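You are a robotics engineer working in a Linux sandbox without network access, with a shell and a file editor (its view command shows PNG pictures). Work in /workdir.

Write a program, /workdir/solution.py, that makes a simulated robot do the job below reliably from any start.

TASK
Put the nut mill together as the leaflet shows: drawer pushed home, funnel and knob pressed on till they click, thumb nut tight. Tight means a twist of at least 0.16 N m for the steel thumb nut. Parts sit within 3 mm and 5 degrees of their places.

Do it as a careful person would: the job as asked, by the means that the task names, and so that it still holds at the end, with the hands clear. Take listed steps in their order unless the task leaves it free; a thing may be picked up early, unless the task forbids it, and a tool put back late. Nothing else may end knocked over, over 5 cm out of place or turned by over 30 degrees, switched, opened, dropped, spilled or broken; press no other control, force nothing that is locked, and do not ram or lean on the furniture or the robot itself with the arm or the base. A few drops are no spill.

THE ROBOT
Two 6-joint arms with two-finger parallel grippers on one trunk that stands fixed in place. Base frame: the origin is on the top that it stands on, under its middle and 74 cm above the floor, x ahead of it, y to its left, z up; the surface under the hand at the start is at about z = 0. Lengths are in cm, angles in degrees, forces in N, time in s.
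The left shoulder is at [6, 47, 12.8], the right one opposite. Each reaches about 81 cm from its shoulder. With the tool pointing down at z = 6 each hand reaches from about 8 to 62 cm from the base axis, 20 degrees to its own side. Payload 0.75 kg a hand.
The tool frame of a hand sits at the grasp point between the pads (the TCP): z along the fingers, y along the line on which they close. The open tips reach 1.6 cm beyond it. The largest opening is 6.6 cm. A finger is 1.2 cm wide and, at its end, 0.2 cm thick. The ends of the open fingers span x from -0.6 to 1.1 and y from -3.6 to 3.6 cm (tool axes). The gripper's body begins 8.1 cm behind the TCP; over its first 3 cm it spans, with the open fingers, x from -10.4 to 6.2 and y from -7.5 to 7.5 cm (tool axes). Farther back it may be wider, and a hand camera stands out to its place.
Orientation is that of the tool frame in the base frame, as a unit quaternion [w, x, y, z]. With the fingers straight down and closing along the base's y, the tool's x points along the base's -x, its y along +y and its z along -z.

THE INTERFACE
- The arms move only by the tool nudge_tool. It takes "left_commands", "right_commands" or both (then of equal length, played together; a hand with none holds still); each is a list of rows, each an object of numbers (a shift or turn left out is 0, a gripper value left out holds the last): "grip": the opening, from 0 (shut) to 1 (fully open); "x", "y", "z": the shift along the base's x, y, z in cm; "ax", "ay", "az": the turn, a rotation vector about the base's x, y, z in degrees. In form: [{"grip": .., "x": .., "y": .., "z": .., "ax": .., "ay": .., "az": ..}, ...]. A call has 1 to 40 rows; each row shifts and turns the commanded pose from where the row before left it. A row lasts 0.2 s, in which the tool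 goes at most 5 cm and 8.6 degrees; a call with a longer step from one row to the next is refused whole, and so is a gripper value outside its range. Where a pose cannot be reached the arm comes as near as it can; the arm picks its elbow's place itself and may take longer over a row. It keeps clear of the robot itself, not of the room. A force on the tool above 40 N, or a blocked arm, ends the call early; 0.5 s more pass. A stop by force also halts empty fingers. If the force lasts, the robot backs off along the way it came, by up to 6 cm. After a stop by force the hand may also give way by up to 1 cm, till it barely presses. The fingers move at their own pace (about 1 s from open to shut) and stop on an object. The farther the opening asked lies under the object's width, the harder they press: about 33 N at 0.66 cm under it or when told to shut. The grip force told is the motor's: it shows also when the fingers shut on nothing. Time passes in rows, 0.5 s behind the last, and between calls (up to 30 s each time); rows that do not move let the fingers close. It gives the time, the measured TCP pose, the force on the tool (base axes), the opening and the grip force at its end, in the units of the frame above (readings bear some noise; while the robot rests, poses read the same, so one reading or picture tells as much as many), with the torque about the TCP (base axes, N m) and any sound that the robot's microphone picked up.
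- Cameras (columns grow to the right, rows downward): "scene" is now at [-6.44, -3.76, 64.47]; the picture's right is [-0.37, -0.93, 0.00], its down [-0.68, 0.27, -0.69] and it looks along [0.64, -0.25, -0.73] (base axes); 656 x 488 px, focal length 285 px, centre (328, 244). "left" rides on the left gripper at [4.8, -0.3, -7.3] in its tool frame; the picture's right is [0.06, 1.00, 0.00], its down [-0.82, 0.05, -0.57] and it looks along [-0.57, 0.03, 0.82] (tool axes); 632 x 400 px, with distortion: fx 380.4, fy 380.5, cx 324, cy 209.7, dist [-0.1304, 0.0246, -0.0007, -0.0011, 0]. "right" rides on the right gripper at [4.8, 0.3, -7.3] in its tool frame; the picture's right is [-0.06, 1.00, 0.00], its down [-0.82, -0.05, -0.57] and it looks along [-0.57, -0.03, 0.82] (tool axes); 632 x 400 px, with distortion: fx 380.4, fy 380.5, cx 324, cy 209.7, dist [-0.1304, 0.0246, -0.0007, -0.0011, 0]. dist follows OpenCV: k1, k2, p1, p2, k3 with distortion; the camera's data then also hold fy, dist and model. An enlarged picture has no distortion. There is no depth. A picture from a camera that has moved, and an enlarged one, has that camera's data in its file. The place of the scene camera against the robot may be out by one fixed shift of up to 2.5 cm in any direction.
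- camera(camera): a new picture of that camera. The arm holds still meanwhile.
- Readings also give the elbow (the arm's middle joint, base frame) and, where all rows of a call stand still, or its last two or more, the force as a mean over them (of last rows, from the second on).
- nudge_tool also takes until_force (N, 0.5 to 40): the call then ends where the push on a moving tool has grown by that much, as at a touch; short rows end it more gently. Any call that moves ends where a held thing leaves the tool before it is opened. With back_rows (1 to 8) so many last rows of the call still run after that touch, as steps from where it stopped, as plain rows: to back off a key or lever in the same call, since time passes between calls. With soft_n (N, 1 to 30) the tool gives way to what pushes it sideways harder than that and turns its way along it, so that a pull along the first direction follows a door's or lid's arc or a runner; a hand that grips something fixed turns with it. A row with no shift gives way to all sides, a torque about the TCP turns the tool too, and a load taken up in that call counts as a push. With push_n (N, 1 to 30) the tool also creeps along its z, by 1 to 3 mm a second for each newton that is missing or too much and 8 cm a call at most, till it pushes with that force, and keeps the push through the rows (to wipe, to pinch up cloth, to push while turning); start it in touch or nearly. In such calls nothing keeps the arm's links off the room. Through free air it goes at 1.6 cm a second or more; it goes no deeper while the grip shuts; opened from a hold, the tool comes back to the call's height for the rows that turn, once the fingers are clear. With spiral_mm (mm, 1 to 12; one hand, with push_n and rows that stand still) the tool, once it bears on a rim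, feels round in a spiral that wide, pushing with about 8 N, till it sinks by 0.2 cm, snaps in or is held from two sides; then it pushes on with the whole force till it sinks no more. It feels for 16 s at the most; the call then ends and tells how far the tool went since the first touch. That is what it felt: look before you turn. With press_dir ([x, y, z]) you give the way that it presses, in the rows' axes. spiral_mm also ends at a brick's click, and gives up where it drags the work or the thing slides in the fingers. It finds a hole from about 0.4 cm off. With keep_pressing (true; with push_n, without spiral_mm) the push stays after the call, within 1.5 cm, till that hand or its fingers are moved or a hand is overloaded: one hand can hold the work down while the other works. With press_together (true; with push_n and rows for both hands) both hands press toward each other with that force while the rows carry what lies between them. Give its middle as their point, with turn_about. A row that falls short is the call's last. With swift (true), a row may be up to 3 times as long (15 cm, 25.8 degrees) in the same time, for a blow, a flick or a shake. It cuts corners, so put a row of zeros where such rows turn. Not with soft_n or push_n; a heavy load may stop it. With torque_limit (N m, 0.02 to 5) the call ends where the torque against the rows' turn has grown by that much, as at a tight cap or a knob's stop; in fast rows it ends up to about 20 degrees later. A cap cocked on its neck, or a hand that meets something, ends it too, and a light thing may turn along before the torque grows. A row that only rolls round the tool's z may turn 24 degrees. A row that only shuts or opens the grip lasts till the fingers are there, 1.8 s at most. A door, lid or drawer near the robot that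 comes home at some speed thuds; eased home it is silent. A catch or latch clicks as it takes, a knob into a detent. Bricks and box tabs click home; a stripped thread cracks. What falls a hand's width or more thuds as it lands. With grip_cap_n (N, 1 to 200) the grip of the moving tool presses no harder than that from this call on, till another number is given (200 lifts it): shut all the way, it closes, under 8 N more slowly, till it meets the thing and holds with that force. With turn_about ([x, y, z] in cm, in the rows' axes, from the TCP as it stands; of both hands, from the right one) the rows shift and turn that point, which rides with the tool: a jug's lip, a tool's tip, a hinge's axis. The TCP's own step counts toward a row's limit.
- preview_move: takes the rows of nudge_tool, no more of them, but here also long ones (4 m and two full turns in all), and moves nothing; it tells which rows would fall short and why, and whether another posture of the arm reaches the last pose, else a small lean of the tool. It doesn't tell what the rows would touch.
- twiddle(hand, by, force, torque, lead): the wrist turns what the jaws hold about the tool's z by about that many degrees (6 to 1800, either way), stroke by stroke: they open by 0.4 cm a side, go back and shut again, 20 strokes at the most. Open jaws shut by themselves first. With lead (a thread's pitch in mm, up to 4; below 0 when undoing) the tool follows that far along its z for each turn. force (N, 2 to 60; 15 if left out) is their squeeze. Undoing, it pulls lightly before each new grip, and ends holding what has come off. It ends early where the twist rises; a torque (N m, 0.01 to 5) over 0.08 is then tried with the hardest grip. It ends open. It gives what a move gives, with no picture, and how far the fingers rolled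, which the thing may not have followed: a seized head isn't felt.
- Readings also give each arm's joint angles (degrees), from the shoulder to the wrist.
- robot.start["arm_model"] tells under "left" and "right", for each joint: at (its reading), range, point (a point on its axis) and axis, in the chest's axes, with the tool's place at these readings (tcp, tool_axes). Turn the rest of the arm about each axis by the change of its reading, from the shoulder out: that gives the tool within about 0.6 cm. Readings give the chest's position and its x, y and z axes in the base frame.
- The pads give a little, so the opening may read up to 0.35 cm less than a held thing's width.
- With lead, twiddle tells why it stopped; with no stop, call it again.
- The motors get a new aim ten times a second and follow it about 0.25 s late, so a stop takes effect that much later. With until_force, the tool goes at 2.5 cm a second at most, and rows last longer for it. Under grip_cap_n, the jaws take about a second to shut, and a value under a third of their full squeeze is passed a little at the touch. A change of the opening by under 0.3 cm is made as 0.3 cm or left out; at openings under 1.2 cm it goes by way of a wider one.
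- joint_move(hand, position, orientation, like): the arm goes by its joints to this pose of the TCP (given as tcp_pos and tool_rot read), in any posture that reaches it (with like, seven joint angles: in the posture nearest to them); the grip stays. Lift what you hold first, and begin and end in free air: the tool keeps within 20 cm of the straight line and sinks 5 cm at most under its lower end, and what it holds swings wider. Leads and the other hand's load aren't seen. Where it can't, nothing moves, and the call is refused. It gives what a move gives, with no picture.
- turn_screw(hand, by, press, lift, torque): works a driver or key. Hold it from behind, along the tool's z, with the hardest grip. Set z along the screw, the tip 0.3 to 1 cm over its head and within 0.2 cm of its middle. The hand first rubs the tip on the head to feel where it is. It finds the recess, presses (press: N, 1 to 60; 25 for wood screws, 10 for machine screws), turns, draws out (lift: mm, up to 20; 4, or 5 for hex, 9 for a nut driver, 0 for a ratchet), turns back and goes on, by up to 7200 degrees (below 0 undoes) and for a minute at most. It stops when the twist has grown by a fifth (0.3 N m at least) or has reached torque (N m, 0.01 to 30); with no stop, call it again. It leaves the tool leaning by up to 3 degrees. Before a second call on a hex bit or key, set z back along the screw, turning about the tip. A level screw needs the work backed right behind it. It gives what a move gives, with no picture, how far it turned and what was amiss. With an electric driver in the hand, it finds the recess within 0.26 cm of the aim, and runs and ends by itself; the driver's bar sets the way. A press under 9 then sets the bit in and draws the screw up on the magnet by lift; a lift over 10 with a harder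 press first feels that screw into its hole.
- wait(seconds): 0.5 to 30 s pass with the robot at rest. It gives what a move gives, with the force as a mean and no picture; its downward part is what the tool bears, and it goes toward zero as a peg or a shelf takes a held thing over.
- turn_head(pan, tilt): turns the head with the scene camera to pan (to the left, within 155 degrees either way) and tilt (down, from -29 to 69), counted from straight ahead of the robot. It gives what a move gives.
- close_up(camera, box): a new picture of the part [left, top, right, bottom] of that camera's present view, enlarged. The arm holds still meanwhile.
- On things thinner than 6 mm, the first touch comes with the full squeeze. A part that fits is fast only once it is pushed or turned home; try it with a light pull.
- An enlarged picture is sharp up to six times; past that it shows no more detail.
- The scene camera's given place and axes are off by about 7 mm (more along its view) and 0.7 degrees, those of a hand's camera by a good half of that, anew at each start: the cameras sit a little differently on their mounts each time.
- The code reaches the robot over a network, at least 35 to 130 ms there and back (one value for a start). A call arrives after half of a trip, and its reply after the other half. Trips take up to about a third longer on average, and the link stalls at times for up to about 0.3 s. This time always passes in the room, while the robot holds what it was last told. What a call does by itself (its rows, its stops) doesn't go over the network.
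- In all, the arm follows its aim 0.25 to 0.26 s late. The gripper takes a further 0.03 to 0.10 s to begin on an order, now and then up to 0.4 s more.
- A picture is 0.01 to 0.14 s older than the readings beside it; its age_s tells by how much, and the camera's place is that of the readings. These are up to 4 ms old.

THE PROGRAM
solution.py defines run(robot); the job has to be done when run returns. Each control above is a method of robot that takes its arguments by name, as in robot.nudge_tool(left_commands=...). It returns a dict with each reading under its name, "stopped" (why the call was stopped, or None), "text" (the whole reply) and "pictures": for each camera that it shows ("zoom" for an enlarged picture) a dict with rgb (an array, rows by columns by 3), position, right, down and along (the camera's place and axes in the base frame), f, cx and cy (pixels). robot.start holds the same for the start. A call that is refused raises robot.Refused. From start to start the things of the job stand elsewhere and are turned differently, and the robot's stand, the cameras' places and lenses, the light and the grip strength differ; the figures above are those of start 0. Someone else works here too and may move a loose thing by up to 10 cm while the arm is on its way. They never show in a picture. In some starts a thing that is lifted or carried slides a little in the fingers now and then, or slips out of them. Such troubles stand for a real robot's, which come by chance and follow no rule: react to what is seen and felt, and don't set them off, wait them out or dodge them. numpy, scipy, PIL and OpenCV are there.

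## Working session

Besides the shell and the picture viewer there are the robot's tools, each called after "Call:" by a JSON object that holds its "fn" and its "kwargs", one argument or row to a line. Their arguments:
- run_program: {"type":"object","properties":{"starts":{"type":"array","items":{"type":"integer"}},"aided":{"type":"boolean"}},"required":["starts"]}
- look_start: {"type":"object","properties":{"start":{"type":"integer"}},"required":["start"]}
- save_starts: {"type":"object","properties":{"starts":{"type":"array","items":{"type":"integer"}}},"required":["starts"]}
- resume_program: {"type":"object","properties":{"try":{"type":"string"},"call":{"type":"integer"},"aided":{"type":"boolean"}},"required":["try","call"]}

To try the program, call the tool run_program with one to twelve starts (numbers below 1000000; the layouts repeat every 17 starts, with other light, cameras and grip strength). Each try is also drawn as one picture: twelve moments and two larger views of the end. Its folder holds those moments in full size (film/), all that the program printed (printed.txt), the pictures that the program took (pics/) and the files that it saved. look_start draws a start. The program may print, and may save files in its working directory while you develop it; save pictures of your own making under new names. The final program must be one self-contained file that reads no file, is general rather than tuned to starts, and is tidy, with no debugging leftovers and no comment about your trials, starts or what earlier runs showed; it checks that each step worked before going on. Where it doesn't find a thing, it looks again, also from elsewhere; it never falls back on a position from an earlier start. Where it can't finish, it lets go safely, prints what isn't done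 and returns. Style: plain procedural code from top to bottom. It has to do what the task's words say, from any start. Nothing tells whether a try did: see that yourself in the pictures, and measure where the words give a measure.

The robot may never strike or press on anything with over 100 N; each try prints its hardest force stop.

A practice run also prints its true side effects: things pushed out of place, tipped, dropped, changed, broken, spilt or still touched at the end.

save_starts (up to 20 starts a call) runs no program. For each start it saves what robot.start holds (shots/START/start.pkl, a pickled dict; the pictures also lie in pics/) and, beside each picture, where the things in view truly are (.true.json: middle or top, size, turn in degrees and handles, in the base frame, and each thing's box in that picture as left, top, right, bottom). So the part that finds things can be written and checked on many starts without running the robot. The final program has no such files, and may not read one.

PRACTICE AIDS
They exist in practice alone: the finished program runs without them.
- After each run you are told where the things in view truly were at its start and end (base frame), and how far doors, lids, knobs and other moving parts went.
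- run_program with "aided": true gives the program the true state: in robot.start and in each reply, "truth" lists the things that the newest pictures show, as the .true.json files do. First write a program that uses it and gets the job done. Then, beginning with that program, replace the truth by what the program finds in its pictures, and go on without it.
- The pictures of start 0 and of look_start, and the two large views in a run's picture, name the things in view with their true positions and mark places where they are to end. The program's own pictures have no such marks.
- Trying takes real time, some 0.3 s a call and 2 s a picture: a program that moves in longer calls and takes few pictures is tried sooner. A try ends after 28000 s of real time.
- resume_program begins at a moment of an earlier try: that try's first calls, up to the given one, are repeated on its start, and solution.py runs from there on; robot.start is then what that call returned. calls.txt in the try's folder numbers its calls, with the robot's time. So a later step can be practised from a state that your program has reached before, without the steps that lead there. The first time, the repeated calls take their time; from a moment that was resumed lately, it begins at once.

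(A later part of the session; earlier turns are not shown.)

```bash
cd /workdir && cat src/d_* src/e_*
```

```text
# ---------------------------------------------------------------- the mill and its parts
# The mill's frame lies on the table under the shaft, with x toward the mill's back.

SHAFT_TOP = 18.5
SHAFT = [lathe([(0, 7.47), (0.4, 7.47), (0.4, 18.28), (0.29, SHAFT_TOP), (0, SHAFT_TOP)], step=0.06)]
COLLAR = [lathe([(3.295, 7.47), (3.295, 9.43), (2.91, 9.43), (2.91, 7.47)], step=0.1, slot=0.7, crease=0.3)]
MILL = [block((-14.8, 6.98), (-7.5, 7.5), (0, 1.36), rounding=0.27),
        block((-5.81, 5.81), (-6.01, 6.01), (6.02, 7.47), rounding=0.18,
              pocket=((-2, 2), (-2, 2), (6.3, 7.47)), inner=0),
        block((-5.45, 5.49), (4.64, 5.59), (1.36, 6.02), rounding=0.1),
        block((-5.45, 5.49), (-5.59, -4.64), (1.36, 6.02), rounding=0.1),
        block((4.7, 5.49), (-4.64, 4.64), (1.36, 6.02), outline=0)] + COLLAR + SHAFT
MILL_POINTS = surface_points(MILL)
LEDGES = np.array([[(-10.2, 0, 1.36), (4.8, 7.5, 0)], [(0, 0, 7.47), (5.8, 6.0, 0)]])  # middle and half size

SHAPES = {
    'drawer': [block((-0.73, 0), (-5.4, 5.4), (0, 4.5), step=0.15, rounding=0.15, crease=0.3),
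               block((0, 10.11), (-4.48, 4.48), (0, 4.32), step=0.15, rounding=0.1, crease=0.3,
                     pocket=((0.575, 9.6), (-3.97, 3.97), (0.5, 4.32))),
               lathe([(0, 0.73), (0.52, 0.73), (0.52, 1.85), (0.97, 1.85), (0.97, 2.74), (0.87, 2.84), (0, 2.84)],
                     step=0.08, place=shift(z=2.5) @ turn(y=-90))],
    'bush': [lathe([(0.457, 0), (0.755, 0), (0.805, 0.05), (0.805, 0.95), (0.755, 1), (0.457, 1)], step=0.04)],
    'ring': [lathe([(1.89, 0), (2.82, 0), (2.82, 3), (2.44, 3)], step=0.08),
             block((2.7, 3.26), (-0.42, 0.42), (0.38, 2.01), step=0.08, crease=1),
             block((-3.26, -2.7), (-0.42, 0.42), (0.38, 2.01), step=0.08, crease=1)],
    'cone': [lathe([(0, 0), (1.73, 0), (1.11, 2.83), (1.11, 7.24), (0, 7.24)], step=0.08, sides=0.5),
             block((-0.69, 0.69), (-0.69, 0.69), (7.24, 8.66), step=0.06, rounding=0.06, crease=0.5),
             circle(0.47, 8.66), circle(0.47, 0)],
    'funnel': [lathe([(3.5, 0), (3.82, 0), (3.82, 3.4), (5.82, 6.43), (5.55, 6.43), (3.45, 3.35),
                      (2.37, 3.35), (2.37, 3.1), (3.5, 3.1)], step=0.12)],
    'crank': [block((-1.48, 1.48), (-1.48, 1.48), (0, 1.39), step=0.08, rounding=0.06, crease=0.5,
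                    pocket=((-0.77, 0.77), (-0.77, 0.77), (0, 1.39))),
              block((1.48, 9.6), (-0.88, 0.88), (0, 0.99), step=0.1, rounding=0.08, crease=0.3),
              lathe([(0, 0.99), (0.38, 0.99), (0.38, 2.09), (0.28, 2.24), (0, 2.24)], step=0.05, place=shift(8.53))],
    'washer': [lathe([(0.453, 0), (1.25, 0), (1.3, 0.05), (1.3, 0.75), (1.25, 0.8), (0.453, 0.8)], step=0.04)],
    'nut': [lathe([(0.433, 0), (1, 0), (1, 0.5), (1.475, 0.5), (1.475, 1.6), (0.433, 1.6)], step=0.04)],
    'knob': [lathe([(0, 0), (0.88, 0), (0.88, 0.85), (1.25, 1.5), (1.35, 2.13), (1.25, 2.73), (0.85, 3.1), (0, 3.1)],
                   step=0.05, crease=0)]}
POINTS = {name: surface_points(shape) for name, shape in SHAPES.items()}

# Per part, in the leaflet's order: its place on the mill and the turn after which it looks the same
# (0 if it is round). Then three heights above its place: where it clears the shaft or pin, where
# it enters its close fit, and below which it is surely in that fit.
PIN = shift(8.53, 0, 0.99)
DROOP = shift(1.1) @ turn(y=4) @ shift(-1.1)
SEATS = {'drawer': shift(-5.53, 0, 1.36), 'bush': shift(z=6.7), 'ring': standing(0, 0, 90, 7.47),
         'cone': shift(z=7.7), 'funnel': shift(z=7.47), 'crank': standing(0, 0, -90, 14.94),
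         'washer': shift(z=16.36), 'nut': shift(z=17.2), 'knob': standing(0, 0, -90, 14.94) @ DROOP @ PIN}
PERIOD = {'drawer': 360, 'bush': 0, 'ring': 180, 'cone': 90, 'funnel': 0, 'crank': 360,
          'washer': 0, 'nut': 0, 'knob': 0}
ENTRY = {name: SHAFT_TOP - seat[2, 3] for name, seat in SEATS.items()} | {'drawer': 0.0, 'knob': 1.25}
GATE = ENTRY | {'ring': 1.96, 'funnel': 1.96, 'crank': 1.42}
ENTERED = {'bush': 10.5, 'ring': 0.6, 'cone': 8.0, 'funnel': 0.9, 'crank': 0.6, 'washer': 1.3, 'nut': 1.05, 'knob': 0.6}

# The leans at which a part lies still once it has tipped over, and one from which it falls back on its base.
TIPPED = {'bush': (90,), 'ring': (90, 180), 'cone': (95,), 'funnel': (72.7,), 'washer': (90,), 'nut': (90, 180),
          'knob': (76,)}
SELF_RIGHTING = {'bush': 25, 'ring': 15, 'washer': 30, 'nut': 20, 'knob': 6}


def is_tipped(pose):
    return lean(pose) > 40


def period(name, pose):
    """The turn about the vertical after which a part in this pose looks the same (0 if it is round)."""
    return PERIOD[name] if abs(pose[2, 2]) > 0.75 else 360


def underside(name, pose):
    return moved(pose, SHAPES[name][0].rows[:, :3])[:, 2].min()


def resting(name, angle=0.0):
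    """The pose of a part that leans so on the table, with its middle over the origin."""
    attitude = turn(x=angle) @ turn(z=45 * (angle > 0))
    cloud = moved(attitude, POINTS[name])
    return shift(*-(cloud.min(0) + cloud.max(0))[:2] / 2, -underside(name, attitude)) @ attitude


# ---------------------------------------------------------------- the gripper and its grasps

FULL_OPENING = 6.6
TIP = 1.45
PAD_MIDDLE = 0.28
PADS = shift(PAD_MIDDLE, 0, TIP - 0.5)
MARGINS = (0.6, 0.15, -0.3)


def finger_edges(width):
    """The straight outlines that the fingers show to their own camera."""
    lines = [((0.59, 0, 1.37), (-0.06, 0, 1.37), 12), ((-0.16, 0.005, 1.24), (-2.06, 0.537, -3.95), 60),
             ((0.9, 0.205, 1.27), (1.45, 1.484, -1.55), 50)]
    return [wire((np.linspace(a, b, count) + [0, width / 2, 0]) * [1, side, 1])
            for a, b, count in lines for side in (-1, 1)]


def finger_screens(width):
    """What the fingers hide from their own camera."""
    near, outer, far = (0.78, -0.03, 1.48), (0.98, 0.2, 1.48), (-0.3, -0.03, 1.48)
    notch, bump, root = (2.2, 0.42, -4.35), (2.8, 0.48, -4.95), (2.6, 0.5, -6.8)
    heel, flank, beside = (-3.0, 0.7, -6.8), (2.1, 2.9, -4.35), (2.8, 5, -4.95)
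    corners = [(near, far, heel), (near, heel, notch), (notch, heel, root), (notch, root, bump),
               (near, outer, flank), (near, flank, notch), (bump, beside, root), (beside, (2.6, 5, -6.8), root)]
    return [screen(*(np.add(each, [0, width / 2, 0]) * [1, side, 1])) for each in corners for side in (-1, 1)]


def hand_hulls(width, margin):
    """Tapered boxes that enclose the hand, its body with a margin: x0, x1, y0, y1, z at the back and at the front."""
    half = width / 2
    body = [[(-3.2, 3.2, -7.6, 7.6, -13), (-3.2, 3.2, -7.6, 7.6, -8.1)],
            [(-10.5, -3, -2, 2, -14.5), (-10.5, -3, -2, 2, -8.1)],
            [(2, 9.4, -2.6, 2.6, -15), (2, 7.2, -2.2, 2.2, -6.2)],
            [(-3.9, 3.9, -3.9, 3.9, -24), (-3.9, 3.9, -3.9, 3.9, -12)]]
    hulls = list(body + margin * np.array([-1, 1, -1, 1, 0]))
    for (back, front) in [((-1.8, 1.6, 0.45, 2.3, -3.2), (-0.25, 0.9, 0, 0.2, 1.55)),
                          ((-2.8, 3.0, 0.6, 4.1, -8.1), (-1.8, 2.6, 0.45, 2.4, -3.2))]:
        hulls.append([(x0, x1, half + y0, half + y1, z) for x0, x1, y0, y1, z in (back, front)])
        hulls.append([(x0, x1, -half - y1, -half - y0, z) for x0, x1, y0, y1, z in (back, front)])
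    return np.array(hulls, float)


def pinch(point, width, depth, yaw, tilt=0.0, roll=0.0, cant=0.0, spare=1.6, pad=PAD_MIDDLE, cost=0.0, approach=2.0):
    """A grasp: the tool's pose in the part's frame, with the tips `depth` past the point.

    The fingers come on canted against the faces that they take, and these square up as they close.
    """
    pose, closed = (turn(z=yaw) @ shift(*point) @ turn(x=angle) @ turn(y=180 + tilt) @ shift(-pad, 0, depth - TIP)
                    for angle in (roll + cant, roll))
    return SimpleNamespace(pose=pose, closed=closed, width=width, opening=min(width + spare, FULL_OPENING),
                           cost=cost + abs(tilt) / 15 + abs(cant) / 5, approach=approach + depth - 0.5)


def flipped(grasp):
    """The same hold with the hand turned half way round."""
    half_turn = shift(PAD_MIDDLE) @ turn(z=180) @ shift(-PAD_MIDDLE)
    return SimpleNamespace(**{**vars(grasp), 'pose': grasp.pose @ half_turn, 'closed': grasp.closed @ half_turn})


# Where the round parts are taken across: the height, their width there and how far the tips go past it.
WAISTS = {'bush': (0.6, 1.61, 0.35), 'ring': (2.5, 5.64, 0.35), 'cone': (6.0, 2.22, 0.8), 'washer': (0.55, 2.6, 0.33),
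          'nut': (1.0, 2.94, 0.7), 'knob': (2.13, 2.7, 0.6)}


def grasps(name, fitting):
    """The holds in which a part can be fitted, or the wider choice for just carrying it."""
    round_about = range(0, 360, 15)
    tilts = (0,) if fitting else (0, -15, 15, -30, 30, -45, 45)
    if name == 'drawer':
        holds = [pinch((side, -0.08, 3.4), 1.3, 1.0, -90, tilt) for side in (-2.3, 2.3) for tilt in tilts]
        if not fitting:
            holds += [pinch((5, side, 3.4), 0.5, 1.0, 0, tilt, cost=1) for side in (-4.22, 4.22) for tilt in tilts]
            holds += [pinch((0, 9.85, 3.4), 0.5, 1.0, -90, tilt, cost=2) for tilt in tilts]
        return holds + [flipped(hold) for hold in holds]
    if name == 'funnel':
        holds = [pinch((0, 5.15, 5.62), 0.25, 0.9, yaw, tilt, roll=-34) for yaw in round_about for tilt in tilts]
        return holds + [flipped(hold) for hold in holds]
    if name == 'crank':
        holds = [pinch((0, 0, 0.8), 2.96, 0.55 - abs(tilt) / 150, 0, tilt) for tilt in tilts]
        if not fitting:
            holds += [pinch((along, 0, 0.65), 1.76, 0.4 - abs(tilt) / 150 - abs(cant) / 75, 0, tilt, cant=cant,
                            spare=1.1, cost=abs(along - 3.4) / 3)
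                      for along in (3.4, 6.2) for tilt in tilts[:5] for cant in (0, -8, 8, -16, 16)]
        return holds + [flipped(hold) for hold in holds]
    height, width, depth = WAISTS[name]
    if name == 'cone':
        return [pinch((0, 0, height), width, depth, yaw, tilt, approach=4.0)
                for yaw in round_about for tilt in {*tilts, -15, 15}]
    pad = 0.0 if fitting and name == 'nut' else PAD_MIDDLE
    return [pinch((0, 0, height), width, depth - abs(tilt) / 150, yaw, tilt, pad=pad)
            for yaw in round_about for tilt in tilts]


def carrying_grasps(name, pose):
    """The holds for moving a part; one that has tipped over is taken by its sides and aslant, to be swung up."""
    if not is_tipped(pose) or name not in WAISTS:
        return grasps(name, False)
    height, width, depth = WAISTS[name]
    height *= 0.6 if lean(pose) > 135 else 0.8 if name in ('ring', 'cone') else 1.0
    holds = [pinch((0, 0, height), width, depth, yaw, tilt, cost=abs(lean(pose) - abs(tilt) - 33) / 8 - abs(tilt) / 15)
             for yaw in range(0, 360, 15) for tilt in range(-170, 180, 10)]
    return [hold for hold in holds if abs((pose @ hold.pose)[2, 1]) < 0.14 and (pose @ hold.pose)[2, 2] < -0.6]


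# ---------------------------------------------------------------- the arms
# Angles are waist, shoulder, elbow, forearm roll, wrist pitch and wrist roll. The motors' readings
# are off by arm.offsets, which is measured on the mill; all poses here are the true ones.

UPPER_ARM, ELBOW_OFFSET, FOREARM, HAND = 30.0, 5.955, 30.0, 19.97
JOINT_LOW = np.array([-120, -98, 27, -100, 15, -166])
JOINT_HIGH = np.array([120, 66, 172, 100, 121, 166])
JOINT_PLAY = np.array([0.14, 0.4, 0.18, 0.1, 0.12, 0.1])
REST = np.array([0.0, -18, 88, 0, 108, 0])
HAND_LIMIT, ELBOW_LIMIT = 59.8, 52.0
ROBOT = [lathe([(0, 0), (6.5, 0), (6.5, 1), (4, 3), (0, 3)], step=1.5),
         lathe([(0, 0), (2.5, 0), (2.5, 40), (0, 40)], step=1.5, place=turn(y=-13))] + [
    solid for y in (-47, 47) for solid in (
        lathe([(0, 0), (10.8, 0), (10.8, 2), (0, 2)], step=1.5, place=shift(6, y)),
        lathe([(0, 2), (7.5, 2), (7.5, 9), (5.5, 15), (0, 15)], step=1.5, place=shift(6, y)),
        block((-15, 0), (y - 6, y + 6), (0, 7), step=1.5))]
ROBOT_POINTS = surface_points(ROBOT, 1.5)


class Trouble(Exception):
    """A step did not go as it should."""


class Surprise(Trouble):
    """A closer look calls for a new plan; nothing has been touched."""


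def pose_of(reply, hand):
    w, x, y, z = reply[hand + '_tool_rot']
    return frame(reply[hand + '_tcp_pos'], Rotation.from_quat([x, y, z, w]).as_matrix())


def make_arm(job, hand):
    start = job.robot.start
    lens = make_view(start['pictures'][hand])
    mount = inverse(pose_of(start, hand)) @ lens.pose
    return SimpleNamespace(job=job, hand=hand, lens=lens, base=np.eye(4),
                           shoulder=np.array([6, 47 if hand == 'left' else -47, 12.82]),
                           offsets=np.zeros(6), lead=np.zeros(6), given_mount=mount, mount=mount,
                           sightings=[], finger_fit=None, held=None, grip=None, grasp=None, taken_from=None,
                           fitting=False, failed=[])


def other_arm(arm):
    return arm.job.left if arm is arm.job.right else arm.job.right


def links(arm, angles):
    """The frames of the forearm (at the elbow) and of the tool, by the motors' reckoning."""
    waist, shoulder, elbow, twist, pitch, roll = angles
    forearm = shift(*arm.shoulder) @ turn(z=waist) @ turn(y=shoulder) @ shift(ELBOW_OFFSET, 0, UPPER_ARM) @ turn(y=elbow)
    return forearm, forearm @ shift(z=FOREARM) @ turn(z=twist) @ turn(y=pitch) @ turn(z=roll) @ shift(z=HAND)


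def link_angles(arm, pose):
    """The joint angles for a tool pose, with the arm stretched toward it if it is too far."""
    x, y, z = pose[:3, 3] - HAND * pose[:3, 2] - arm.shoulder
    out, upper = np.hypot(x, y), np.hypot(UPPER_ARM, ELBOW_OFFSET)
    span = np.clip(np.hypot(out, z), 2.0, upper + FOREARM - 0.1)
    rise = np.arctan2(out, z) - np.arccos((upper ** 2 + span ** 2 - FOREARM ** 2) / (2 * upper * span))
    bend = np.pi - np.arccos((upper ** 2 + FOREARM ** 2 - span ** 2) / (2 * upper * FOREARM))
    waist, crook = np.degrees(np.arctan2(y, x)), np.arctan2(ELBOW_OFFSET, UPPER_ARM)
    wrist = (turn(z=waist) @ turn(y=np.degrees(rise + bend)))[:3, :3].T @ pose[:3, :3]
    return np.r_[waist, np.degrees([rise - crook, bend + crook, np.arctan2(wrist[1, 2], wrist[0, 2]),
                                    np.arccos(np.clip(wrist[2, 2], -1, 1)), np.arctan2(wrist[2, 1], -wrist[2, 0])])]


def angles_for(arm, pose):
    return link_angles(arm, inverse(arm.base) @ pose) - arm.offsets


def pose_at(arm, angles):
    return arm.base @ links(arm, angles + arm.offsets)[1]


def angles_now(arm):
    return link_angles(arm, pose_of(arm.job.reply, arm.hand))


def tool(arm):
    return pose_at(arm, angles_now(arm))


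def opening(arm):
    return arm.job.reply[arm.hand + '_gripper_width']


def overreach(arm, angles):
    """How far a joint is beyond its range, or the elbow too far out to the side."""
    return max(0.0, *(JOINT_LOW - angles), *(angles - JOINT_HIGH), abs(links(arm, angles)[0][1, 3]) - ELBOW_LIMIT)


def play_rows(arm, path, may_stop=False, **options):
    """Move on from where the arm is through these joint angles, one row each.

    A joint only follows once its aim leads it by its play, so the aim jumps where a joint turns round.
    """
    aims, lead, last = [angles_now(arm)], arm.lead, angles_now(arm)
    for angles in path:
        moving = np.abs(angles - last) > 0.04
        lead, last = np.where(moving, np.sign(angles - last) * JOINT_PLAY, lead), np.where(moving, angles, last)
        aims.append(angles + lead - arm.lead)
    poses = [links(arm, angles)[1] for angles in aims + aims[-1:]]
    rows = [dict(zip(('x', 'y', 'z', 'ax', 'ay', 'az'),
                     map(float, np.r_[new[:3, 3] - old[:3, 3], numbers(new @ inverse(old))[3:]])))
            for old, new in zip(poses, poses[1:])]
    for first in range(0, len(rows), 40):
        call(arm.job, 'nudge_tool', **{arm.hand + '_commands': rows[first:first + 40]}, **options)
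        if arm.job.reply['stopped']:
            arm.lead = np.zeros(6)
            if 'left the tool' in arm.job.reply['stopped']:
                arm.held = None
            elif may_stop:
                return False
            raise Trouble(f"the {arm.hand} arm was stopped: {arm.job.reply['stopped']}")
    arm.lead = np.clip(lead + path[-1] - angles_now(arm), -JOINT_PLAY, JOINT_PLAY)
    return True


def call(job, control, **arguments):
    """Use a control and keep its readings, and whether it was heard to click."""
    try:
        reply = getattr(job.robot, control)(**arguments)
    except job.robot.Refused as refusal:
        raise Trouble(f'{control} was refused: {refusal}') from None
    job.reply = {**job.reply, **reply}
    heard = ' '.join(line for line in reply['text'].splitlines() if line.startswith('heard'))
    job.clicks += 'click' in heard or 'snap' in heard
    return reply


def set_opening(arm, width, **options):
    call(arm.job, 'nudge_tool', **{arm.hand + '_commands': [{'grip': float(np.clip(width / FULL_OPENING, 0, 1))}]},
         **options)


def between(start, goal, share):
    """The pose part of the way along the straight line."""
    rotation = turn(*share * numbers(goal @ inverse(start))[3:])[:3, :3] @ start[:3, :3]
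    return frame(start[:3, 3] + share * (goal[:3, 3] - start[:3, 3]), rotation)


def glide(arm, goal, step=1.5, **options):
    """Go along the straight line to a pose, `step` a row."""
    start = tool(arm)
    count = 1 + int(max(np.linalg.norm(goal[:3, 3] - start[:3, 3]) / step,
                        np.linalg.norm(numbers(goal @ inverse(start))[3:]) / 5))
    path = [angles_for(arm, between(start, goal, (i + 1) / count)) for i in range(count)]
    return play_rows(arm, path, **options)


def settle(arm, goal, point=(0, 0, TIP), aside=0.05, height=0.2, tries=16):
    """Work against the joints' friction till this point of the tool is where the goal has it."""
    aim = moved(tool(arm), point)
    for left in range(tries, -1, -1):
        now, angles = tool(arm), angles_now(arm)
        miss = moved(goal, point) - moved(now, point)
        sideways, turned = np.hypot(*miss[:2]), np.linalg.norm(numbers(goal @ inverse(now))[3:])
        if abs(miss[2]) < height and turned < 1.0 and sideways < max(aside, 0.2):
            if sideways < aside:
                return True
            wrist = moved(now, (0, 0, -HAND))
            lever = moved(now, point) - wrist
            swing = turn(*np.degrees(np.cross(lever, miss * [1, 1, 0]) / dot(lever, lever)))
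            step = angles_for(arm, shift(*wrist) @ swing @ shift(*-wrist) @ now) - angles
        else:
            step = angles_for(arm, goal) - angles
        if not left or np.linalg.norm(aim - moved(now, point)) > 1.3:
            break
        angles += np.clip(step, -2, 2)
        aim += moved(pose_at(arm, angles), point) - moved(now, point)
        play_rows(arm, [angles])
    return False


def force(arm):
    return np.array(arm.job.reply[arm.hand + '_wrist_force'])


def advance(arm, goal, way, step, loose=0.0, ease=0.6):
    """Step along `way` to a pose, within `loose` of the line; False where something holds the tool back.

    The joints are soft, so how far the tool falls behind is a measure of its push: some 15 N a centimetre.
    Of that push the share `ease` is taken off again at a stop.
    """
    behind = 0.0
    for _ in range(80):
        now = tool(arm)
        left = (goal - now)[:3, 3] @ way
        if left < 0.08:
            return True
        on_line, stride = shift(*-left * way) @ goal, min(step, left + 0.05)
        share = max(0.0, 1 - loose / (pose_gap(now, on_line) + 1e-6))
        glide(arm, shift(*stride * way) @ between(now, on_line, share), 0.5)
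        behind = max(0.0, behind + stride - (tool(arm) - now)[:3, 3] @ way)
        push = -force(arm) @ way
        if behind + 0.05 * push > 0.85 and (push > 8 or behind > 1.4):
            break
    glide(arm, shift(*-ease * behind * way) @ tool(arm))
    return False


# ---------------------------------------------------------------- keeping clear of things

FOREARM_HULL = np.array([[(-3.5, 3.5, -4, 4, 0), (-3.5, 3.5, -4, 4, FOREARM)]], float)


def obstacles(job, without=None):
    clouds = [moved(pose, POINTS[name])
              for name, pose in job.place.items() if name != without]
    return np.vstack(clouds + [moved(job.mill, MILL_POINTS), job.clutter])


def hull_distance(hulls, points):
    """The least distance from the points to the hulls; below zero if one lies inside."""
    if not len(points):
        return np.inf
    back, front = hulls[:, :1], hulls[:, 1:]
    share = np.clip((points[:, 2] - back[..., 4]) / (front[..., 4] - back[..., 4]), 0, 1)
    x0, x1, y0, y1 = np.moveaxis(back[..., :4] + share[..., None] * (front - back)[..., :4], -1, 0)
    x, y, z = points.T
    gaps = np.stack([np.maximum(x0 - x, x - x1), np.maximum(y0 - y, y - y1),
                     np.maximum(back[..., 4] - z, z - front[..., 4])])
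    return np.min(np.linalg.norm(np.maximum(gaps, 0), axis=0) + np.minimum(gaps.max(0), 0))


def loaded_hulls(arm):
    """The hand's hulls as it is now, with boxes round the pieces of what it holds."""
    hulls = list(hand_hulls(opening(arm), arm.job.margin))
    if arm.held is not None:
        cloud = moved(arm.grip, POINTS[arm.held])
        cells = np.floor((cloud - cloud.min(0)) / 4) @ [1, 10, 100]
        for piece in (cloud[cells == cell] for cell in np.unique(cells)):
            (x0, y0, z0), (x1, y1, z1) = piece.min(0) - 0.1, piece.max(0) + 0.1
            hulls.append([(x0, x1, y0, y1, z0), (x0, x1, y0, y1, z1)])
    return np.array(hulls)


def clearance(arm, angles, hulls, points, low=False, leeway=0.0):
    """How far hand and forearm keep from the points, the room's sides and, unless working low, the table."""
    if overreach(arm, angles) > leeway:
        return -np.inf
    forearm, pose = (arm.base @ each for each in links(arm, angles + arm.offsets))
    corners = moved(pose, hulls[..., [[0, 2, 4], [0, 3, 4], [1, 2, 4], [1, 3, 4]]].reshape(-1, 3))
    if low and corners[:, 2].min() < -0.05:
        return -np.inf
    local = moved(inverse(pose), points)
    near = (np.abs(local[:, :2]).max(1) < 16) & (local[:, 2] < hulls[..., 4].max() + 4)
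    high = points[:, 2] > min(forearm[2, 3], pose[2, 3] - HAND * pose[2, 2]) - 8
    return min(4.0, 4.0 if low else corners[:, 2].min(), HAND_LIMIT - np.abs(corners[:, 1]).max(),
               hull_distance(hulls, local[near]), hull_distance(FOREARM_HULL, moved(inverse(forearm), points[high])))


def raised(arm, angles, height):
    """Joint angles that take the tool up to this height, as nearly as the arm can."""
    pose = pose_at(arm, angles)
    pose = shift(z=max(0.0, height - pose[2, 3])) @ pose
    inward = unit((arm.shoulder - pose[:3, 3]) * [1, 1, 0])
    for _ in range(30):
        higher = angles_for(arm, pose)
        if higher[2] < 35:
            pose = shift(*inward) @ pose
        elif abs(links(arm, higher)[0][1, 3]) > ELBOW_LIMIT - 0.3:
            pose = shift(*-inward) @ pose
        else:
            break
    higher[5] = angles[5] + wrap(higher[5] - angles[5])
    return np.clip(higher, JOINT_LOW, JOINT_HIGH)


def joint_line(arm, start, goal, step=3.0, swing=6.2):
    """Rows from one set of joint angles to another, slow at both ends."""
    poses = [links(arm, each)[1] for each in np.linspace(start, goal, 9)]
    pace = max(max(np.linalg.norm(b[:3, 3] - a[:3, 3]) / step, np.linalg.norm(numbers(inverse(a) @ b)[3:]) / swing)
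               for a, b in zip(poses, poses[1:]))
    steps = np.r_[0.4, np.ones(int(8 * pace)), 0.6, 0.25]
    return list(start + np.outer(np.cumsum(steps) / steps.sum(), goal - start))


def path_is_clear(arm, path, hulls, points, margin):
    """Whether the rows keep a margin from things, or near their ends as much as those do."""
    ends = [angles_now(arm), path[-1]]
    leeway = overreach(arm, ends[0]) + 0.3
    rooms = [max(clearance(arm, end, hulls, points, leeway=leeway), -1.0) - 0.3 for end in ends]
    for angles in path:
        away = [pose_gap(pose_at(arm, end), pose_at(arm, angles)) for end in ends]
        need = min(margin, *(room + 0.2 * max(0.0, gone - 4) for room, gone in zip(rooms, away)))
        if away[0] > 2 and clearance(arm, angles, hulls, points, leeway=leeway) < need:
            return False
    return True


def clear_path(arm, goal):
    """A clear path to these joint angles, direct if it can be, else over the top of things; or None."""
    start, hulls, points = angles_now(arm), loaded_hulls(arm), obstacles(arm.job)
    routes = [[]]
    for height in (12, 18, 24, 29, 34):
        up, down = raised(arm, start, height), raised(arm, goal, height)
        routes += [[up], [down], [up, down]]
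    routes += [[up, np.r_[up[0], REST[1:]], np.r_[down[0], REST[1:]], down]]
    for margin, step in ((3.0, 3.0), (1.2, 1.5), (0.2, 1.0)):
        for route in routes:
            stops = [start, *route, goal]
            path = [row for a, b in zip(stops, stops[1:]) if np.abs(b - a).max() > 0.01
                    for row in joint_line(arm, a, b, step)] + [goal]
            if path_is_clear(arm, path, hulls, points, margin):
                return path
    return None


def plan_path(arm, goal):
    path = clear_path(arm, goal)
    if path is None:
        raise Trouble(f'the {arm.hand} arm has no clear way')
    return path


def travel(arm, goal, **options):
    """Go by a clear path to a pose."""
    play_rows(arm, plan_path(arm, angles_for(arm, goal)), **options)


def stand_back(arm):
    """Take the arm to its own side, out of the scene camera's sight."""
    hulls, points = loaded_hulls(arm), obstacles(arm.job)
    inward = -np.sign(arm.shoulder[1])
    rests = [REST + (inward * waist, 0, 0, 0, 0, roll) for waist in (0, 12) for roll in (0, 90, -90)]
    rest = max(rests, key=lambda angles: clearance(arm, angles, hulls, points))
    if np.abs(angles_now(arm) - rest)[:5].max() > 3:
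        play_rows(arm, plan_path(arm, rest))
```

```bash
cd /workdir && cat src/f_* src/g_*
```

```text
# ---------------------------------------------------------------- looking

def box_around(view, points, most):
    """The part of a camera's view that shows these points, enlarged `most` times at most."""
    spots = pixels(view, points)
    low, high = np.clip([spots.min(0), spots.max(0)], 0, view.size)
    half = view.size / 2 / np.clip(np.min(view.size / (high - low + 1)), 1, most)
    middle = np.clip((low + high) / 2, half, view.size - half)
    return [int(value) for value in np.r_[middle - half, middle + half]]


def photograph(job, camera, box=None):
    if box is None:
        return make_view(call(job, 'camera', camera=camera)['pictures'][camera])
    return make_view(call(job, 'close_up', camera=camera, box=box)['pictures']['zoom'])


def padded(points, margin):
    return np.vstack([points + margin * way for way in np.r_[np.eye(3), -np.eye(3)]])


def things_in_sight(job, without=None):
    return [(MILL, job.mill)] + [(SHAPES[name], pose) for name, pose in job.place.items() if name != without]


def arm_blockers(arm):
    """Boxes round an arm and what it holds, for telling what they hide from the scene camera."""
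    angles = angles_now(arm) + arm.offsets
    forearm, pose = (arm.base @ each for each in links(arm, angles))
    upper = arm.base @ shift(*arm.shoulder) @ turn(z=angles[0]) @ turn(y=angles[1])
    hand = [block(*((hull[:, i].min(), hull[:, i + 1].max()) for i in (0, 2)), hull[:, 4], step=1.0)
            for hull in loaded_hulls(arm)]
    return [(hand, pose), ([block((-4, 4), (-5, 5), (-4, FOREARM + 3), step=2.0)], forearm),
            ([block((-4, 9), (-5.5, 5.5), (-4, UPPER_ARM + 3), step=2.0)], upper)]


def scene_view(job, points=None, most=5.5):
    """A picture from the scene camera, enlarged on the points if there are any."""
    view = photograph(job, 'scene', None if points is None else box_around(job.overview, points, most))
    view.pose = job.scene_fix @ view.pose
    view.blockers = [(ROBOT, np.eye(4))] + arm_blockers(job.left) + arm_blockers(job.right)
    return view


def lens_at(arm, pose):
    """The hand camera's view, without a picture, for this pose of the tool."""
    lens = arm.lens
    return SimpleNamespace(pose=pose @ arm.mount, size=lens.size, focal=lens.focal, centre=lens.centre, dist=lens.dist)


def hand_view(arm, points=None, most=3.0):
    """A picture from a hand's camera, enlarged on the points if there are any."""
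    view = photograph(arm.job, arm.hand, None if points is None else box_around(lens_at(arm, tool(arm)), points, most))
    view.angles, view.tool = angles_now(arm), tool(arm)
    view.pose = view.tool @ arm.mount
    fingers = finger_screens(opening(arm))
    view.blockers = [(fingers, view.tool)]
    for piece in fingers:
        rim = np.vstack([np.linspace(a, b, 12) for a, b in zip(piece.corners, np.roll(piece.corners, -1, 0))])
        cv2.fillPoly(view.free, [pixels(view, moved(view.tool, rim)).astype(np.int32)], 0.0)
    view.free = cv2.erode(view.free, np.ones((9, 9)))
    return view


def ground_spot(view, spots, height):
    """Where the sight lines through these pixels meet a level plane."""
    flat = (np.asarray(spots, float).reshape(-1, 2) - view.centre) / view.focal
    if view.dist is not None:
        flat = cv2.undistortPoints(flat[:, None], np.eye(3), np.asarray(view.dist, float))[:, 0]
    rays = np.c_[flat, np.ones(len(flat))] @ view.pose[:3, :3].T
    return view.pose[:3, 3] + rays * (height - view.pose[2, 3]) / np.minimum(rays[:, 2:], -0.05)


def viewpoints(arm, target, distances, tilts, leans, margin):
    """The clear joint angles from which the hand's camera looks at a point, leaning away from the shoulder."""
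    hulls, points, found = loaded_hulls(arm), obstacles(arm.job), []
    across = unit(np.cross(target - arm.shoulder, (0, 0, 1)))
    for distance, tilt, outward, yaw in itertools.product(distances, tilts, leans, range(0, 360, 20)):
        spot = moved(arm.mount, distance * unit(np.array([0, -0.15, 1])))
        pose = shift(*target) @ turn(*outward * across) @ turn(z=yaw) @ turn(y=180 + tilt) @ shift(*-spot)
        if clearance(arm, angles_for(arm, pose), hulls, points) >= margin:
            found.append(angles_for(arm, pose))
    return found


# ---------------------------------------------------------------- the mill, and calibration on it

def upright(pose, z=0.0):
    return standing(*pose[:2, 3], heading(pose), z)


def mill_view(job):
    return scene_view(job, padded(moved(job.mill, MILL_POINTS), 0.5))


def mill_shape(job):
    return MILL + placed(SHAPES['funnel'], SEATS['funnel']) * ('funnel' in job.fitted)


def sight_mill(view, shape, guess, yaws, radius):
    """The best fit of the mill to a view whose direction may be out by `radius` pixels."""
    fits = []
    for _, pose, (right, down) in slide_search(view, shape, [guess @ turn(z=yaw) for yaw in yaws], radius, 3, keep=5):
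        swing = view.pose @ turn(*np.degrees([-down / view.focal[1], right / view.focal[0], 0])) @ inverse(view.pose)
        fits.append(fit_shape([view], shape, swing @ pose, [2, 2, 2, 5, 5, 5], reaches=(12, 12, 8, 5, 3, 3)))
        if fits[-1].support > 0.85:
            break
    return best_fit(fits)


def spot_mill(job):
    """The red mill's pose as the scene camera sees it, or None."""
    job.overview = view = scene_view(job)
    red, green, blue = np.moveaxis(view.soft, 2, 0)
    mask = (red > 1.9 * green + 4) & (green < 1.4 * blue + 6)
    _, _, stats, middles = cv2.connectedComponentsWithStats(mask.astype(np.uint8))
    for blob in 1 + np.argsort(-stats[1:, cv2.CC_STAT_AREA])[:3]:
        guess = standing(*ground_spot(view, middles[blob], 7.0)[0, :2])
        close = scene_view(job, padded(moved(guess, MILL_POINTS), 5))
        fit = sight_mill(close, mill_shape(job), guess, range(-180, 180, 6), 70)
        if fit.support > 0.6:
            return fit.pose
    return None


def find_mill(job):
    """Turn the head till it sees the mill, and take the mill to stand level on the table."""
    job.scene_fix = np.eye(4)
    for pan, tilt in ((-12, 60), (-35, 55), (15, 55)):
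        call(job, 'turn_head', pan=pan, tilt=tilt)
        seen = spot_mill(job)
        if seen is not None:
            job.mill = upright(seen)
            return align_scene_camera(job)
    raise Trouble('the mill is not to be seen')


def refind_mill(job):
    """Make sure of the mill's pose, which may have been moved."""
    if not follow_mill(job, mill_view(job), 7.0):
        seen = spot_mill(job)
        if seen is None:
            raise Trouble('the mill is not to be seen')
        move_mill(job, upright(seen))


def follow_mill(job, view, height):
    """Measure the mill anew, as seen at this height of its shaft; False if it is not where it was."""
    blockers = view.blockers
    view.blockers = blockers + things_in_sight(job)[1:]
    fit = best_fit(fit_shape([view], mill_shape(job), job.mill, [0.5, 0.5, 0.05, 0.1, 0.1, 1.5], reaches,
                             about=job.mill @ shift(z=height)) for reaches in ((5, 3, 3), (20, 12, 8, 5, 3, 3)))
    view.blockers = blockers
    if fit.support > 0.55 and fit.count > 200:
        move_mill(job, upright(fit.pose @ shift(z=height)))
    return fit.support > 0.45 or fit.count < 100


def move_mill(job, pose):
    for name in job.fitted:
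        job.place[name] = pose @ inverse(job.mill) @ job.place[name]
    job.mill = pose


def align_scene_camera(job):
    """Correct the scene camera's pose so that it sees the mill where the hand does."""
    view = scene_view(job, padded(moved(job.mill, MILL_POINTS), 4))
    first = sight_mill(view, MILL, job.mill, (-3, 0, 3), 90).pose
    fit = fit_shape([view], MILL, job.mill, [2, 2, 2, 0.7, 0.7, 0.7], (5, 3, 3), about=view.pose, first=first)
    if fit.support < 0.6:
        raise Trouble('the scene camera does not show the mill where the hand sees it')
    job.scene_fix = job.mill @ inverse(fit.pose) @ job.scene_fix
    job.overview = scene_view(job)


def whitener(fit, shift_floor, turn_floor):
    """The matrix that scales a pose error by how well the fit knows each of its directions."""
    spread = np.linalg.inv(fit.know) + np.diag(np.repeat([shift_floor, turn_floor], 3) ** 2)
    return np.linalg.cholesky(np.linalg.inv(spread)).T


def sight_fingers(arm):
    """Measure where the camera sits on the hand by the outline of the fingers."""
    set_opening(arm, 4.6)
    view = photograph(arm.job, arm.hand)
    view.pose, shape = arm.given_mount, finger_edges(opening(arm))
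    set_opening(arm, FULL_OPENING)
    fits = [fit_shape([view], shape, np.eye(4), [0.5] * 3 + [0.6] * 3, (20, 14, 8, 5, 3, 3), about=view.pose,
                      first=shift(x, y)) for x in (-0.4, 0, 0.4) for y in (-0.4, 0, 0.4)]
    fit = best_fit(fits)
    if fit.support > 0.7:
        arm.finger_fit = inverse(fit.pose) @ view.pose, whitener(fit, 0.02, 0.1)


def calibrate(arm):
    """Solve for the joints' offsets and the camera's mount that explain all sightings of the mill."""
    job = arm.job
    base_doubt, mill_doubt = ([0.3, 0.3, 0.3], [3.0] * 3) if arm is job.right else ([2.0, 0.3, 0.3], [1e-3] * 3)
    doubt = np.r_[base_doubt, np.repeat([0.15, 0.5, 0.5, 1.0, 2.5], 3), mill_doubt]

    def residuals(x):
        base, mount, mill = motion(x[:6]), arm.given_mount @ motion(x[6:12]), arm.first_mill @ standing(*x[18:])
        errors = [weight @ numbers(inverse(base @ links(arm, angles + x[12:18])[1] @ mount @ seen) @ mill)
                  for angles, seen, weight in arm.sightings]
        if arm.finger_fit is not None:
            errors.append(arm.finger_fit[1] @ numbers(inverse(mount) @ arm.finger_fit[0]))
        return np.concatenate(errors + [x / doubt])

    arm.unknowns = x = least_squares(residuals, arm.unknowns, loss='soft_l1', f_scale=2, x_scale=doubt, max_nfev=15).x
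    arm.base, arm.mount, arm.offsets = motion(x[:6]), arm.given_mount @ motion(x[6:12]), x[12:18]
    job.mill = arm.first_mill @ standing(*x[18:])


def calibrate_arm(arm, count):
    """Look at the mill from several well spread postures, and calibrate the arm on that."""
    job = arm.job
    arm.first_mill, arm.unknowns, arm.sightings = job.mill, np.zeros(21), []
    leans = (0,) if arm is job.right else (0, 15, 30)
    choices = [angles for angles in viewpoints(arm, moved(job.mill, (-2, 0, 8)), (22, 29, 36), (-25, 0, 25), leans, 3.9)
               if pose_at(arm, angles)[2, 3] > 23]
    visited = [angles_now(arm)]
    for _ in range(2 * count):
        if len(arm.sightings) >= count or not choices:
            break
        apart = [min(np.linalg.norm((angles - old) * [2, 2, 2, 2, 2, 1]) for old in visited) for angles in choices]
        visited.append(choices.pop(int(np.argmax(apart) if arm.sightings else np.argmin(apart))))
        path = clear_path(arm, visited[-1])
        if path is None:
            continue
        play_rows(arm, path)
        if arm.finger_fit is None:
            sight_fingers(arm)
        view = hand_view(arm)
        fit = sight_mill(view, MILL, job.mill, (-6, -3, 0, 3, 6), 90 if len(arm.sightings) < 2 else 40)
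        if fit.support > 0.7:
            arm.sightings.append((view.angles, inverse(view.pose) @ fit.pose, whitener(fit, 0.03, 0.1)))
            calibrate(arm)
    if len(arm.sightings) < count - 2:
        raise Trouble(f'the {arm.hand} hand could not make out the mill')


# ---------------------------------------------------------------- finding the parts

WORK_AREA = np.array([[-3.0, -58.0], [58.0, 30.0]])
HEAP_SLOPE = 1.4
KNOWN, TABLE, WARM, DARK, PALE = range(5)
WARM_PARTS = ('drawer', 'bush', 'knob')


def in_work_area(points):
    return np.all((WORK_AREA[0] < points[..., :2]) & (points[..., :2] < WORK_AREA[1]), axis=-1)


def table_grid(low, high, step):
    x, y = np.meshgrid(np.arange(low[0], high[0], step), np.arange(low[1], high[1], step), indexing='ij')
    return np.dstack([x, y, 0 * x])


def silhouette(view, things, grow=0.0):
    """The pixels that these things cover, each of their solids taken `grow` larger."""
    mask = np.zeros(view.rgb.shape[:2], np.uint8)
    for shape, pose in things:
        for solid in shape:
            if solid.kind in ('block', 'lathe'):
                spots = pixels(view, padded(moved(pose @ solid.place, solid.rows[:, :3]), grow))
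                cv2.fillConvexPoly(mask, cv2.convexHull(np.round(spots).astype(np.int32)), 1)
    return mask > 0


def tones(view, known):
    """For each pixel whether it has the table's colour, in light or in shade, or a warm, dark or pale one."""
    spots = pixels(view, table_grid(*WORK_AREA, 1.0).reshape(-1, 3))
    spots = spots[in_picture(view, spots)]
    spots = spots[colours((~known).astype(np.float32), spots) > 0.9]
    logs = np.log(view.soft + 6)
    table = colours(logs, spots)
    for _ in range(3):
        tint = np.abs((table - np.median(table, 0)) @ [1, 0, -1])
        table = table[tint <= np.quantile(tint, 0.75)]
    red, green, blue = np.moveaxis(logs - np.median(table, 0), 2, 0)
    odd = np.hypot((red - green) / 0.1, (blue - green) / 0.15) + np.maximum(-green - 0.6, green - 0.3).clip(0) * 3
    return np.select([known, odd < 1, red - blue > 0.15, green < -0.55], [KNOWN, TABLE, WARM, DARK], PALE)


def stands_free(tone, mask):
    """Whether some table shows round these pixels, as it does not round a drawing on a sheet."""
    inner, outer = (cv2.dilate(mask.astype(np.uint8), np.ones((size, size))) > 0 for size in (5, 11))
    return np.mean(tone[outer & ~inner] <= TABLE) > 0.25


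def tidied(mask, gap):
    """A mask without its specks and with its narrow gaps closed."""
    solid = ndimage.binary_opening(mask, np.ones((2, 2)))
    return cv2.morphologyEx(solid.astype(np.uint8), cv2.MORPH_CLOSE, np.ones((gap, gap)))


def fit_near(view, name, pose, radius, yaws=None, sink=0.05):
    """The best fit of a part that rests as in this pose, turned by one of the yaws and within a radius of it."""
    shape, middle = SHAPES[name], moved(pose, POINTS[name].mean(0))
    scale = view.focal[0] / np.linalg.norm(middle - view.pose[:3, 3])
    shrink, fits = max(1, round(scale / (14 if np.ptp(POINTS[name]) < 6 else 8))), []
    yaws = yaws or (range(-8, 9, 2) if period(name, pose) else [0])
    turned = [shift(*middle) @ turn(z=yaw) @ shift(*-middle) @ pose for yaw in yaws]
    for _, guess, slide in slide_search(view, shape, turned, radius * scale, shrink):
        spot = ground_spot(view, pixels(view, middle) + slide, middle[2])[0]
        fits.append(fit_shape([view], shape, shift(*spot - middle) @ guess, [1, 1, sink, 0, 0, 10 * (len(yaws) > 1)],
                              (3 * shrink + 3, 2 * shrink + 2, 4, 3), about=shift(*spot)))
    return best_fit(fits, by='merit')


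def spun(view, name, fit):
    """A fit of a nearly round part, turned to where its lugs or its square show best.

    A part that has tipped over may roll, so only its support is taken from that turn.
    """
    if name in ('ring', 'cone') and fit.support > 0.4:
        body, marks = SHAPES[name][:1], [solid for solid in SHAPES[name] if solid.kind == 'block']
        sight = SimpleNamespace(**{**vars(view), 'blockers': view.blockers + [(body, fit.pose)]})
        turns = [fit_shape([sight], marks, fit.pose @ turn(z=wrap(yaw, PERIOD[name])), [0, 0, 0, 0, 0, 3], (5, 3))
                 for yaw in range(0, PERIOD[name], 5)]
        best = max(turns, key=lambda each: (each.support - 0.5) * each.count + 2 * (each is turns[0]))
        pose = fit.pose if is_tipped(fit.pose) else best.pose
        fit = fit_shape([view], SHAPES[name], best.pose, [0.05, 0.05, 0.05, 0, 0, 0], (3,))
        fit.pose = pose
    return fit


def fit_any_way(job, view, name, spot, radius):
    """The best fit of a part that rests near a spot, however it is turned; after a mishap it may also have tipped over."""
    fits = []
    for angle in (0, *TIPPED.get(name, ()) * job.upset):
        pose = shift(*spot) @ resting(name, angle)
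        fit = fit_near(view, name, pose, radius, range(0, period(name, pose) or 1, 10))
        if fit.support > 0.4:
            fit = spun(view, name, best_fit([fit, fit_near(view, name, fit.pose, 1.0, sink=0.15)], by='merit'))
            fit.merit *= 0.85 if angle else 1.0
            fits.append(fit)
    return best_fit(fits, by='merit')


def missing_parts(job):
    return [name for name in SEATS if name not in (*job.place, job.left.held, job.right.held)]


def spot_part(job, view, name, patch):
    """The best fit of a part to a patch of the table; its support counts for less where little of it shows."""
    height, eye, middle = POINTS[name][:, 2].mean(), view.pose[:3, 3], patch.mean(0)
    radius = np.linalg.norm(patch - middle, axis=1).max() + 1.0 + height
    fit = fit_any_way(job, view, name, middle + (eye - middle) * [1, 1, 0] * height / eye[2], radius)
    if fit.support > 0.4:
        whole = len(visible_edges(SimpleNamespace(**{**vars(view), 'blockers': []}), SHAPES[name], fit.pose).point)
        shown = fit.count / (whole + 1) * in_picture(view, pixels(view, moved(fit.pose, POINTS[name]))).mean()
        fit.support *= min(1.0, 0.5 + shown) * in_work_area(fit.pose[:3, 3])
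    return fit


def patches(view, tone):
    """The patches of one tone in the work area, as points on the table: large ones first, but huge ones last."""
    found = []
    for shade in (WARM, DARK, PALE):
        count, labels = cv2.connectedComponents(tidied(tone == shade, 5))
        for label in range(1, count):
            patch = ground_spot(view, np.argwhere(labels == label)[:, ::-1], 0.0)
            each = (np.linalg.norm(patch.mean(0) - view.pose[:3, 3]) / view.focal[0]) ** 2
            inside = patch[in_work_area(patch)]
            if len(inside) * each > 0.4 and stands_free(tone, labels == label):
                found.append((len(patch) * each, shade, inside, each))
    return [item[1:] for item in sorted(found, key=lambda item: (item[0] > 200, -item[0]))]


def is_mirage(job, name, pose):
    """Whether a hand has twice looked for the part there in vain."""
    return sum(np.linalg.norm(pose[:2, 3] - spot) < 2 for spot in job.mirages[name]) >= 2


def is_credible(job, view, tone, name, fit, spots):
    """Whether a fit has the part's tone, and either clear edges or the extent of the patch with these pixels.

    The cone mirrors the table and may have any tone.
    """
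    if fit.support < 0.6 or fit.merit < 15 or is_mirage(job, name, fit.pose):
        return False
    thing = [(SHAPES[name], fit.pose)]
    outline = silhouette(view, thing)
    shown = tone[outline & (tone != KNOWN)]
    toned = name == 'cone' or np.sum(shown == WARM if name in WARM_PARTS else shown > WARM) > len(shown) / 4
    covers = silhouette(view, thing, 0.25)[spots[:, 1], spots[:, 0]].mean() > 0.85
    return toned and stands_free(tone, outline) and (fit.support > 0.7 and fit.score > 0.42 or covers and fit.score > 0.36)


def spot_parts(job, view, look):
    """Look closely, by `look`, at each patch in the view that is not table, for the parts that are missing."""
    tone = tones(view, silhouette(view, view.blockers + things_in_sight(job), 0.35) | (view.free < 1))
    for shade, patch, pixel_area in patches(view, tone):
        close = None
        while True:
            spots = np.round(pixels(view, patch)).astype(int).clip(0, view.size - 1)
            unexplained = tone[spots[:, 1], spots[:, 0]] != KNOWN
            patch, spots = patch[unexplained], spots[unexplained]
            names = [name for name in missing_parts(job) if (name in WARM_PARTS) == (shade == WARM)
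                     and len(patch) * pixel_area > 0.3 + 0.015 * np.ptp(POINTS[name]) ** 2]
            if not names:
                break
            close = close or look(padded(patch, 2.5))
            sight = SimpleNamespace(**{**vars(close), 'blockers': close.blockers + things_in_sight(job),
                                       'free': close.free * ~silhouette(close, things_in_sight(job), 0.1)})
            fits = {name: spot_part(job, sight, name, patch) for name in names}
            fits = {name: fit for name, fit in fits.items() if is_credible(job, view, tone, name, fit, spots)}
            if not fits:
                break
            name = max(fits, key=lambda each: fits[each].merit)
            job.place[name] = fits[name].pose
            tone[silhouette(view, [(SHAPES[name], job.place[name])], 0.35)] = KNOWN


def spot_on_mill(job, view):
    """Look for the missing parts on the mill's foot and top, where they may have fallen."""
    things = things_in_sight(job)
    view.blockers, view.free = view.blockers + things, view.free * ~silhouette(view, things[1:] + [(COLLAR, job.mill)], 0.1)
    for name in missing_parts(job):
        fits = []
        for middle, half in LEDGES:
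            for side in (-0.5, 0.5):
                fit = fit_any_way(job, view, name, moved(job.mill, middle + half * [0, side, 0]), half[0] + 1)
                if fit.support > 0.7 and not is_mirage(job, name, fit.pose):
                    centre = moved(inverse(job.mill) @ fit.pose, POINTS[name]).mean(0)
                    fits += [fit] * bool(np.all(np.abs(centre - middle)[:2] < half[:2]))
        fit = best_fit(fits, by='merit')
        DBGF.append((name,fit))
        if fit.score > 0.48 and fit.merit > 25:
            job.place[name] = fit.pose


def map_clutter(job):
    """Take what else stands on the table for heaps that rise from their near edges, and keep their points."""
    view, step = job.overview, 1.0
    low, eye = np.array([-4.0, -56.0]), view.pose[:3, 3]
    ground = table_grid(low, (108, 66), step)
    spots = pixels(view, ground)
    known = silhouette(view, view.blockers + things_in_sight(job), 0.6)
    strange, covered = (colours(mask.astype(np.float32), spots) > 0.5 for mask in (tones(view, known) > TABLE, known))
    heaps = tidied(strange & in_picture(view, spots), 5)
    _, labels, stats, _ = cv2.connectedComponentsWithStats(heaps)
    areas = stats[labels, cv2.CC_STAT_AREA] * heaps * step ** 2
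    large = areas > 300
    for _ in range(30):
        large |= covered & (cv2.dilate(large.astype(np.uint8), np.ones((1, 3))) > 0)
    heaps = large | (areas > 15)
    job.specks = ground[~heaps & (areas > 2)]
    points = ground[heaps]
    inward, depth, inside = unit((eye - points) * [1, 1, 0]), np.full(len(points), step / 2), np.ones(len(points), bool)
    for distance in np.arange(step, 75, step):
        cells = np.round(((points + distance * inward)[:, :2] - low) / step).astype(int)
        inside &= heaps[tuple(np.clip(cells, 0, np.array(heaps.shape) - 1).T)]
        depth += step * inside
    away = np.linalg.norm((eye - points)[:, :2], axis=1)
    points = points + (eye - points) * (depth / (away + eye[2] / HEAP_SLOPE))[:, None]
    points = points[points[:, 0] < 72]
    job.clutter = np.vstack([points[np.unique(np.round(points / 1.5), axis=0, return_index=True)[1]], ROBOT_POINTS])


def is_still_there(job, name):
    """Whether a loose part shows where it was left; one that is hidden from the scene camera is taken to be there."""
    pose, points = job.place[name], moved(job.place[name], POINTS[name])
    others = job.overview.blockers + things_in_sight(job, without=name)
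    if hidden(others, points, job.overview.pose[:3, 3]).mean() > 0.3:
        return True
    view = scene_view(job, padded(points, 2.5))
    view.blockers = others
    fit = spun(view, name, fit_near(view, name, pose, 0.6, sink=0.15))
    return fit.support > 0.6 and fit.score > 0.38 and np.linalg.norm((fit.pose - pose)[:3, 3]) < 1.0


def survey(job, parts=True):
    """With both hands out of the way, find anew the loose parts and the clutter that the scene camera sees."""
    stand_back(job.right)
    stand_back(job.left)
    job.overview = scene_view(job)
    if parts:
        for name in list(job.place):
            if name not in job.fitted and short_of_seat(job, name) is None and not is_still_there(job, name):
                del job.place[name]
        spot_parts(job, scene_view(job, table_grid(*WORK_AREA, 4.0).reshape(-1, 3)), lambda points: scene_view(job, points))
    map_clutter(job)


def cells_in_sight(job, arm, angles, cells):
    lens = lens_at(arm, pose_at(arm, angles))
    spots = pixels(lens, cells)
    seen = in_picture(lens, spots, 25) & (spots[:, 1] < lens.centre[1])
    seen &= np.linalg.norm(cells - lens.pose[:3, 3], axis=1) < 45
    seen[seen] = ~hidden(things_in_sight(job), cells[seen], lens.pose[:3, 3])
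    return seen


def search(job, names):
    """Look for these parts with the hands' cameras, first where the scene camera cannot see."""
    cells = table_grid(*WORK_AREA, 1.5).reshape(-1, 3) + (0, 0, 0.3)
    taken = hidden(things_in_sight(job) + [(ROBOT, np.eye(4))], cells, (30, -15, 1e4))
    cells = cells[~taken & (KDTree(job.clutter[:, :2]).query(cells[:, :2])[0] > 1.5)]
    doubt = np.where(hidden(things_in_sight(job), cells, job.overview.pose[:3, 3]), 1.0, 0.05)
    neighbours = KDTree(cells).query_ball_point(cells, 6)
    for _ in range(14):
        if all(name in job.place for name in names):
            return survey(job, parts=False)
        middle = np.argmax([doubt[near].sum() for near in neighbours])
        options = [(doubt[cells_in_sight(job, arm, angles, cells)].sum() / (1 + (arm is job.left)), arm, angles)
                   for arm in (job.right, job.left) if arm.sightings and arm.held is None
                   for angles in viewpoints(arm, cells[middle], (24, 32), (-30, -15, 0, 15), (0, 20), 2.5)
                   if pose_at(arm, angles)[2, 3] > 14]
        doubt[neighbours[middle]] *= 0.5
        for _, arm, angles in sorted(options, key=lambda option: -option[0])[:6]:
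            path = clear_path(arm, angles)
            if path:
                stand_back(other_arm(arm))
                play_rows(arm, path)
                set_opening(arm, FULL_OPENING)
                view = hand_view(arm)
                view.blockers.append((ROBOT, np.eye(4)))
                spot_parts(job, view, lambda points: hand_view(arm, points, most=2.0))
                doubt[cells_in_sight(job, arm, angles, cells)] *= 0.02
                break
    if not all(name in job.place for name in names):
        job.mirages.clear()
        raise Trouble('the ' + ' and '.join(name for name in names if name not in job.place) + ' cannot be found')
```

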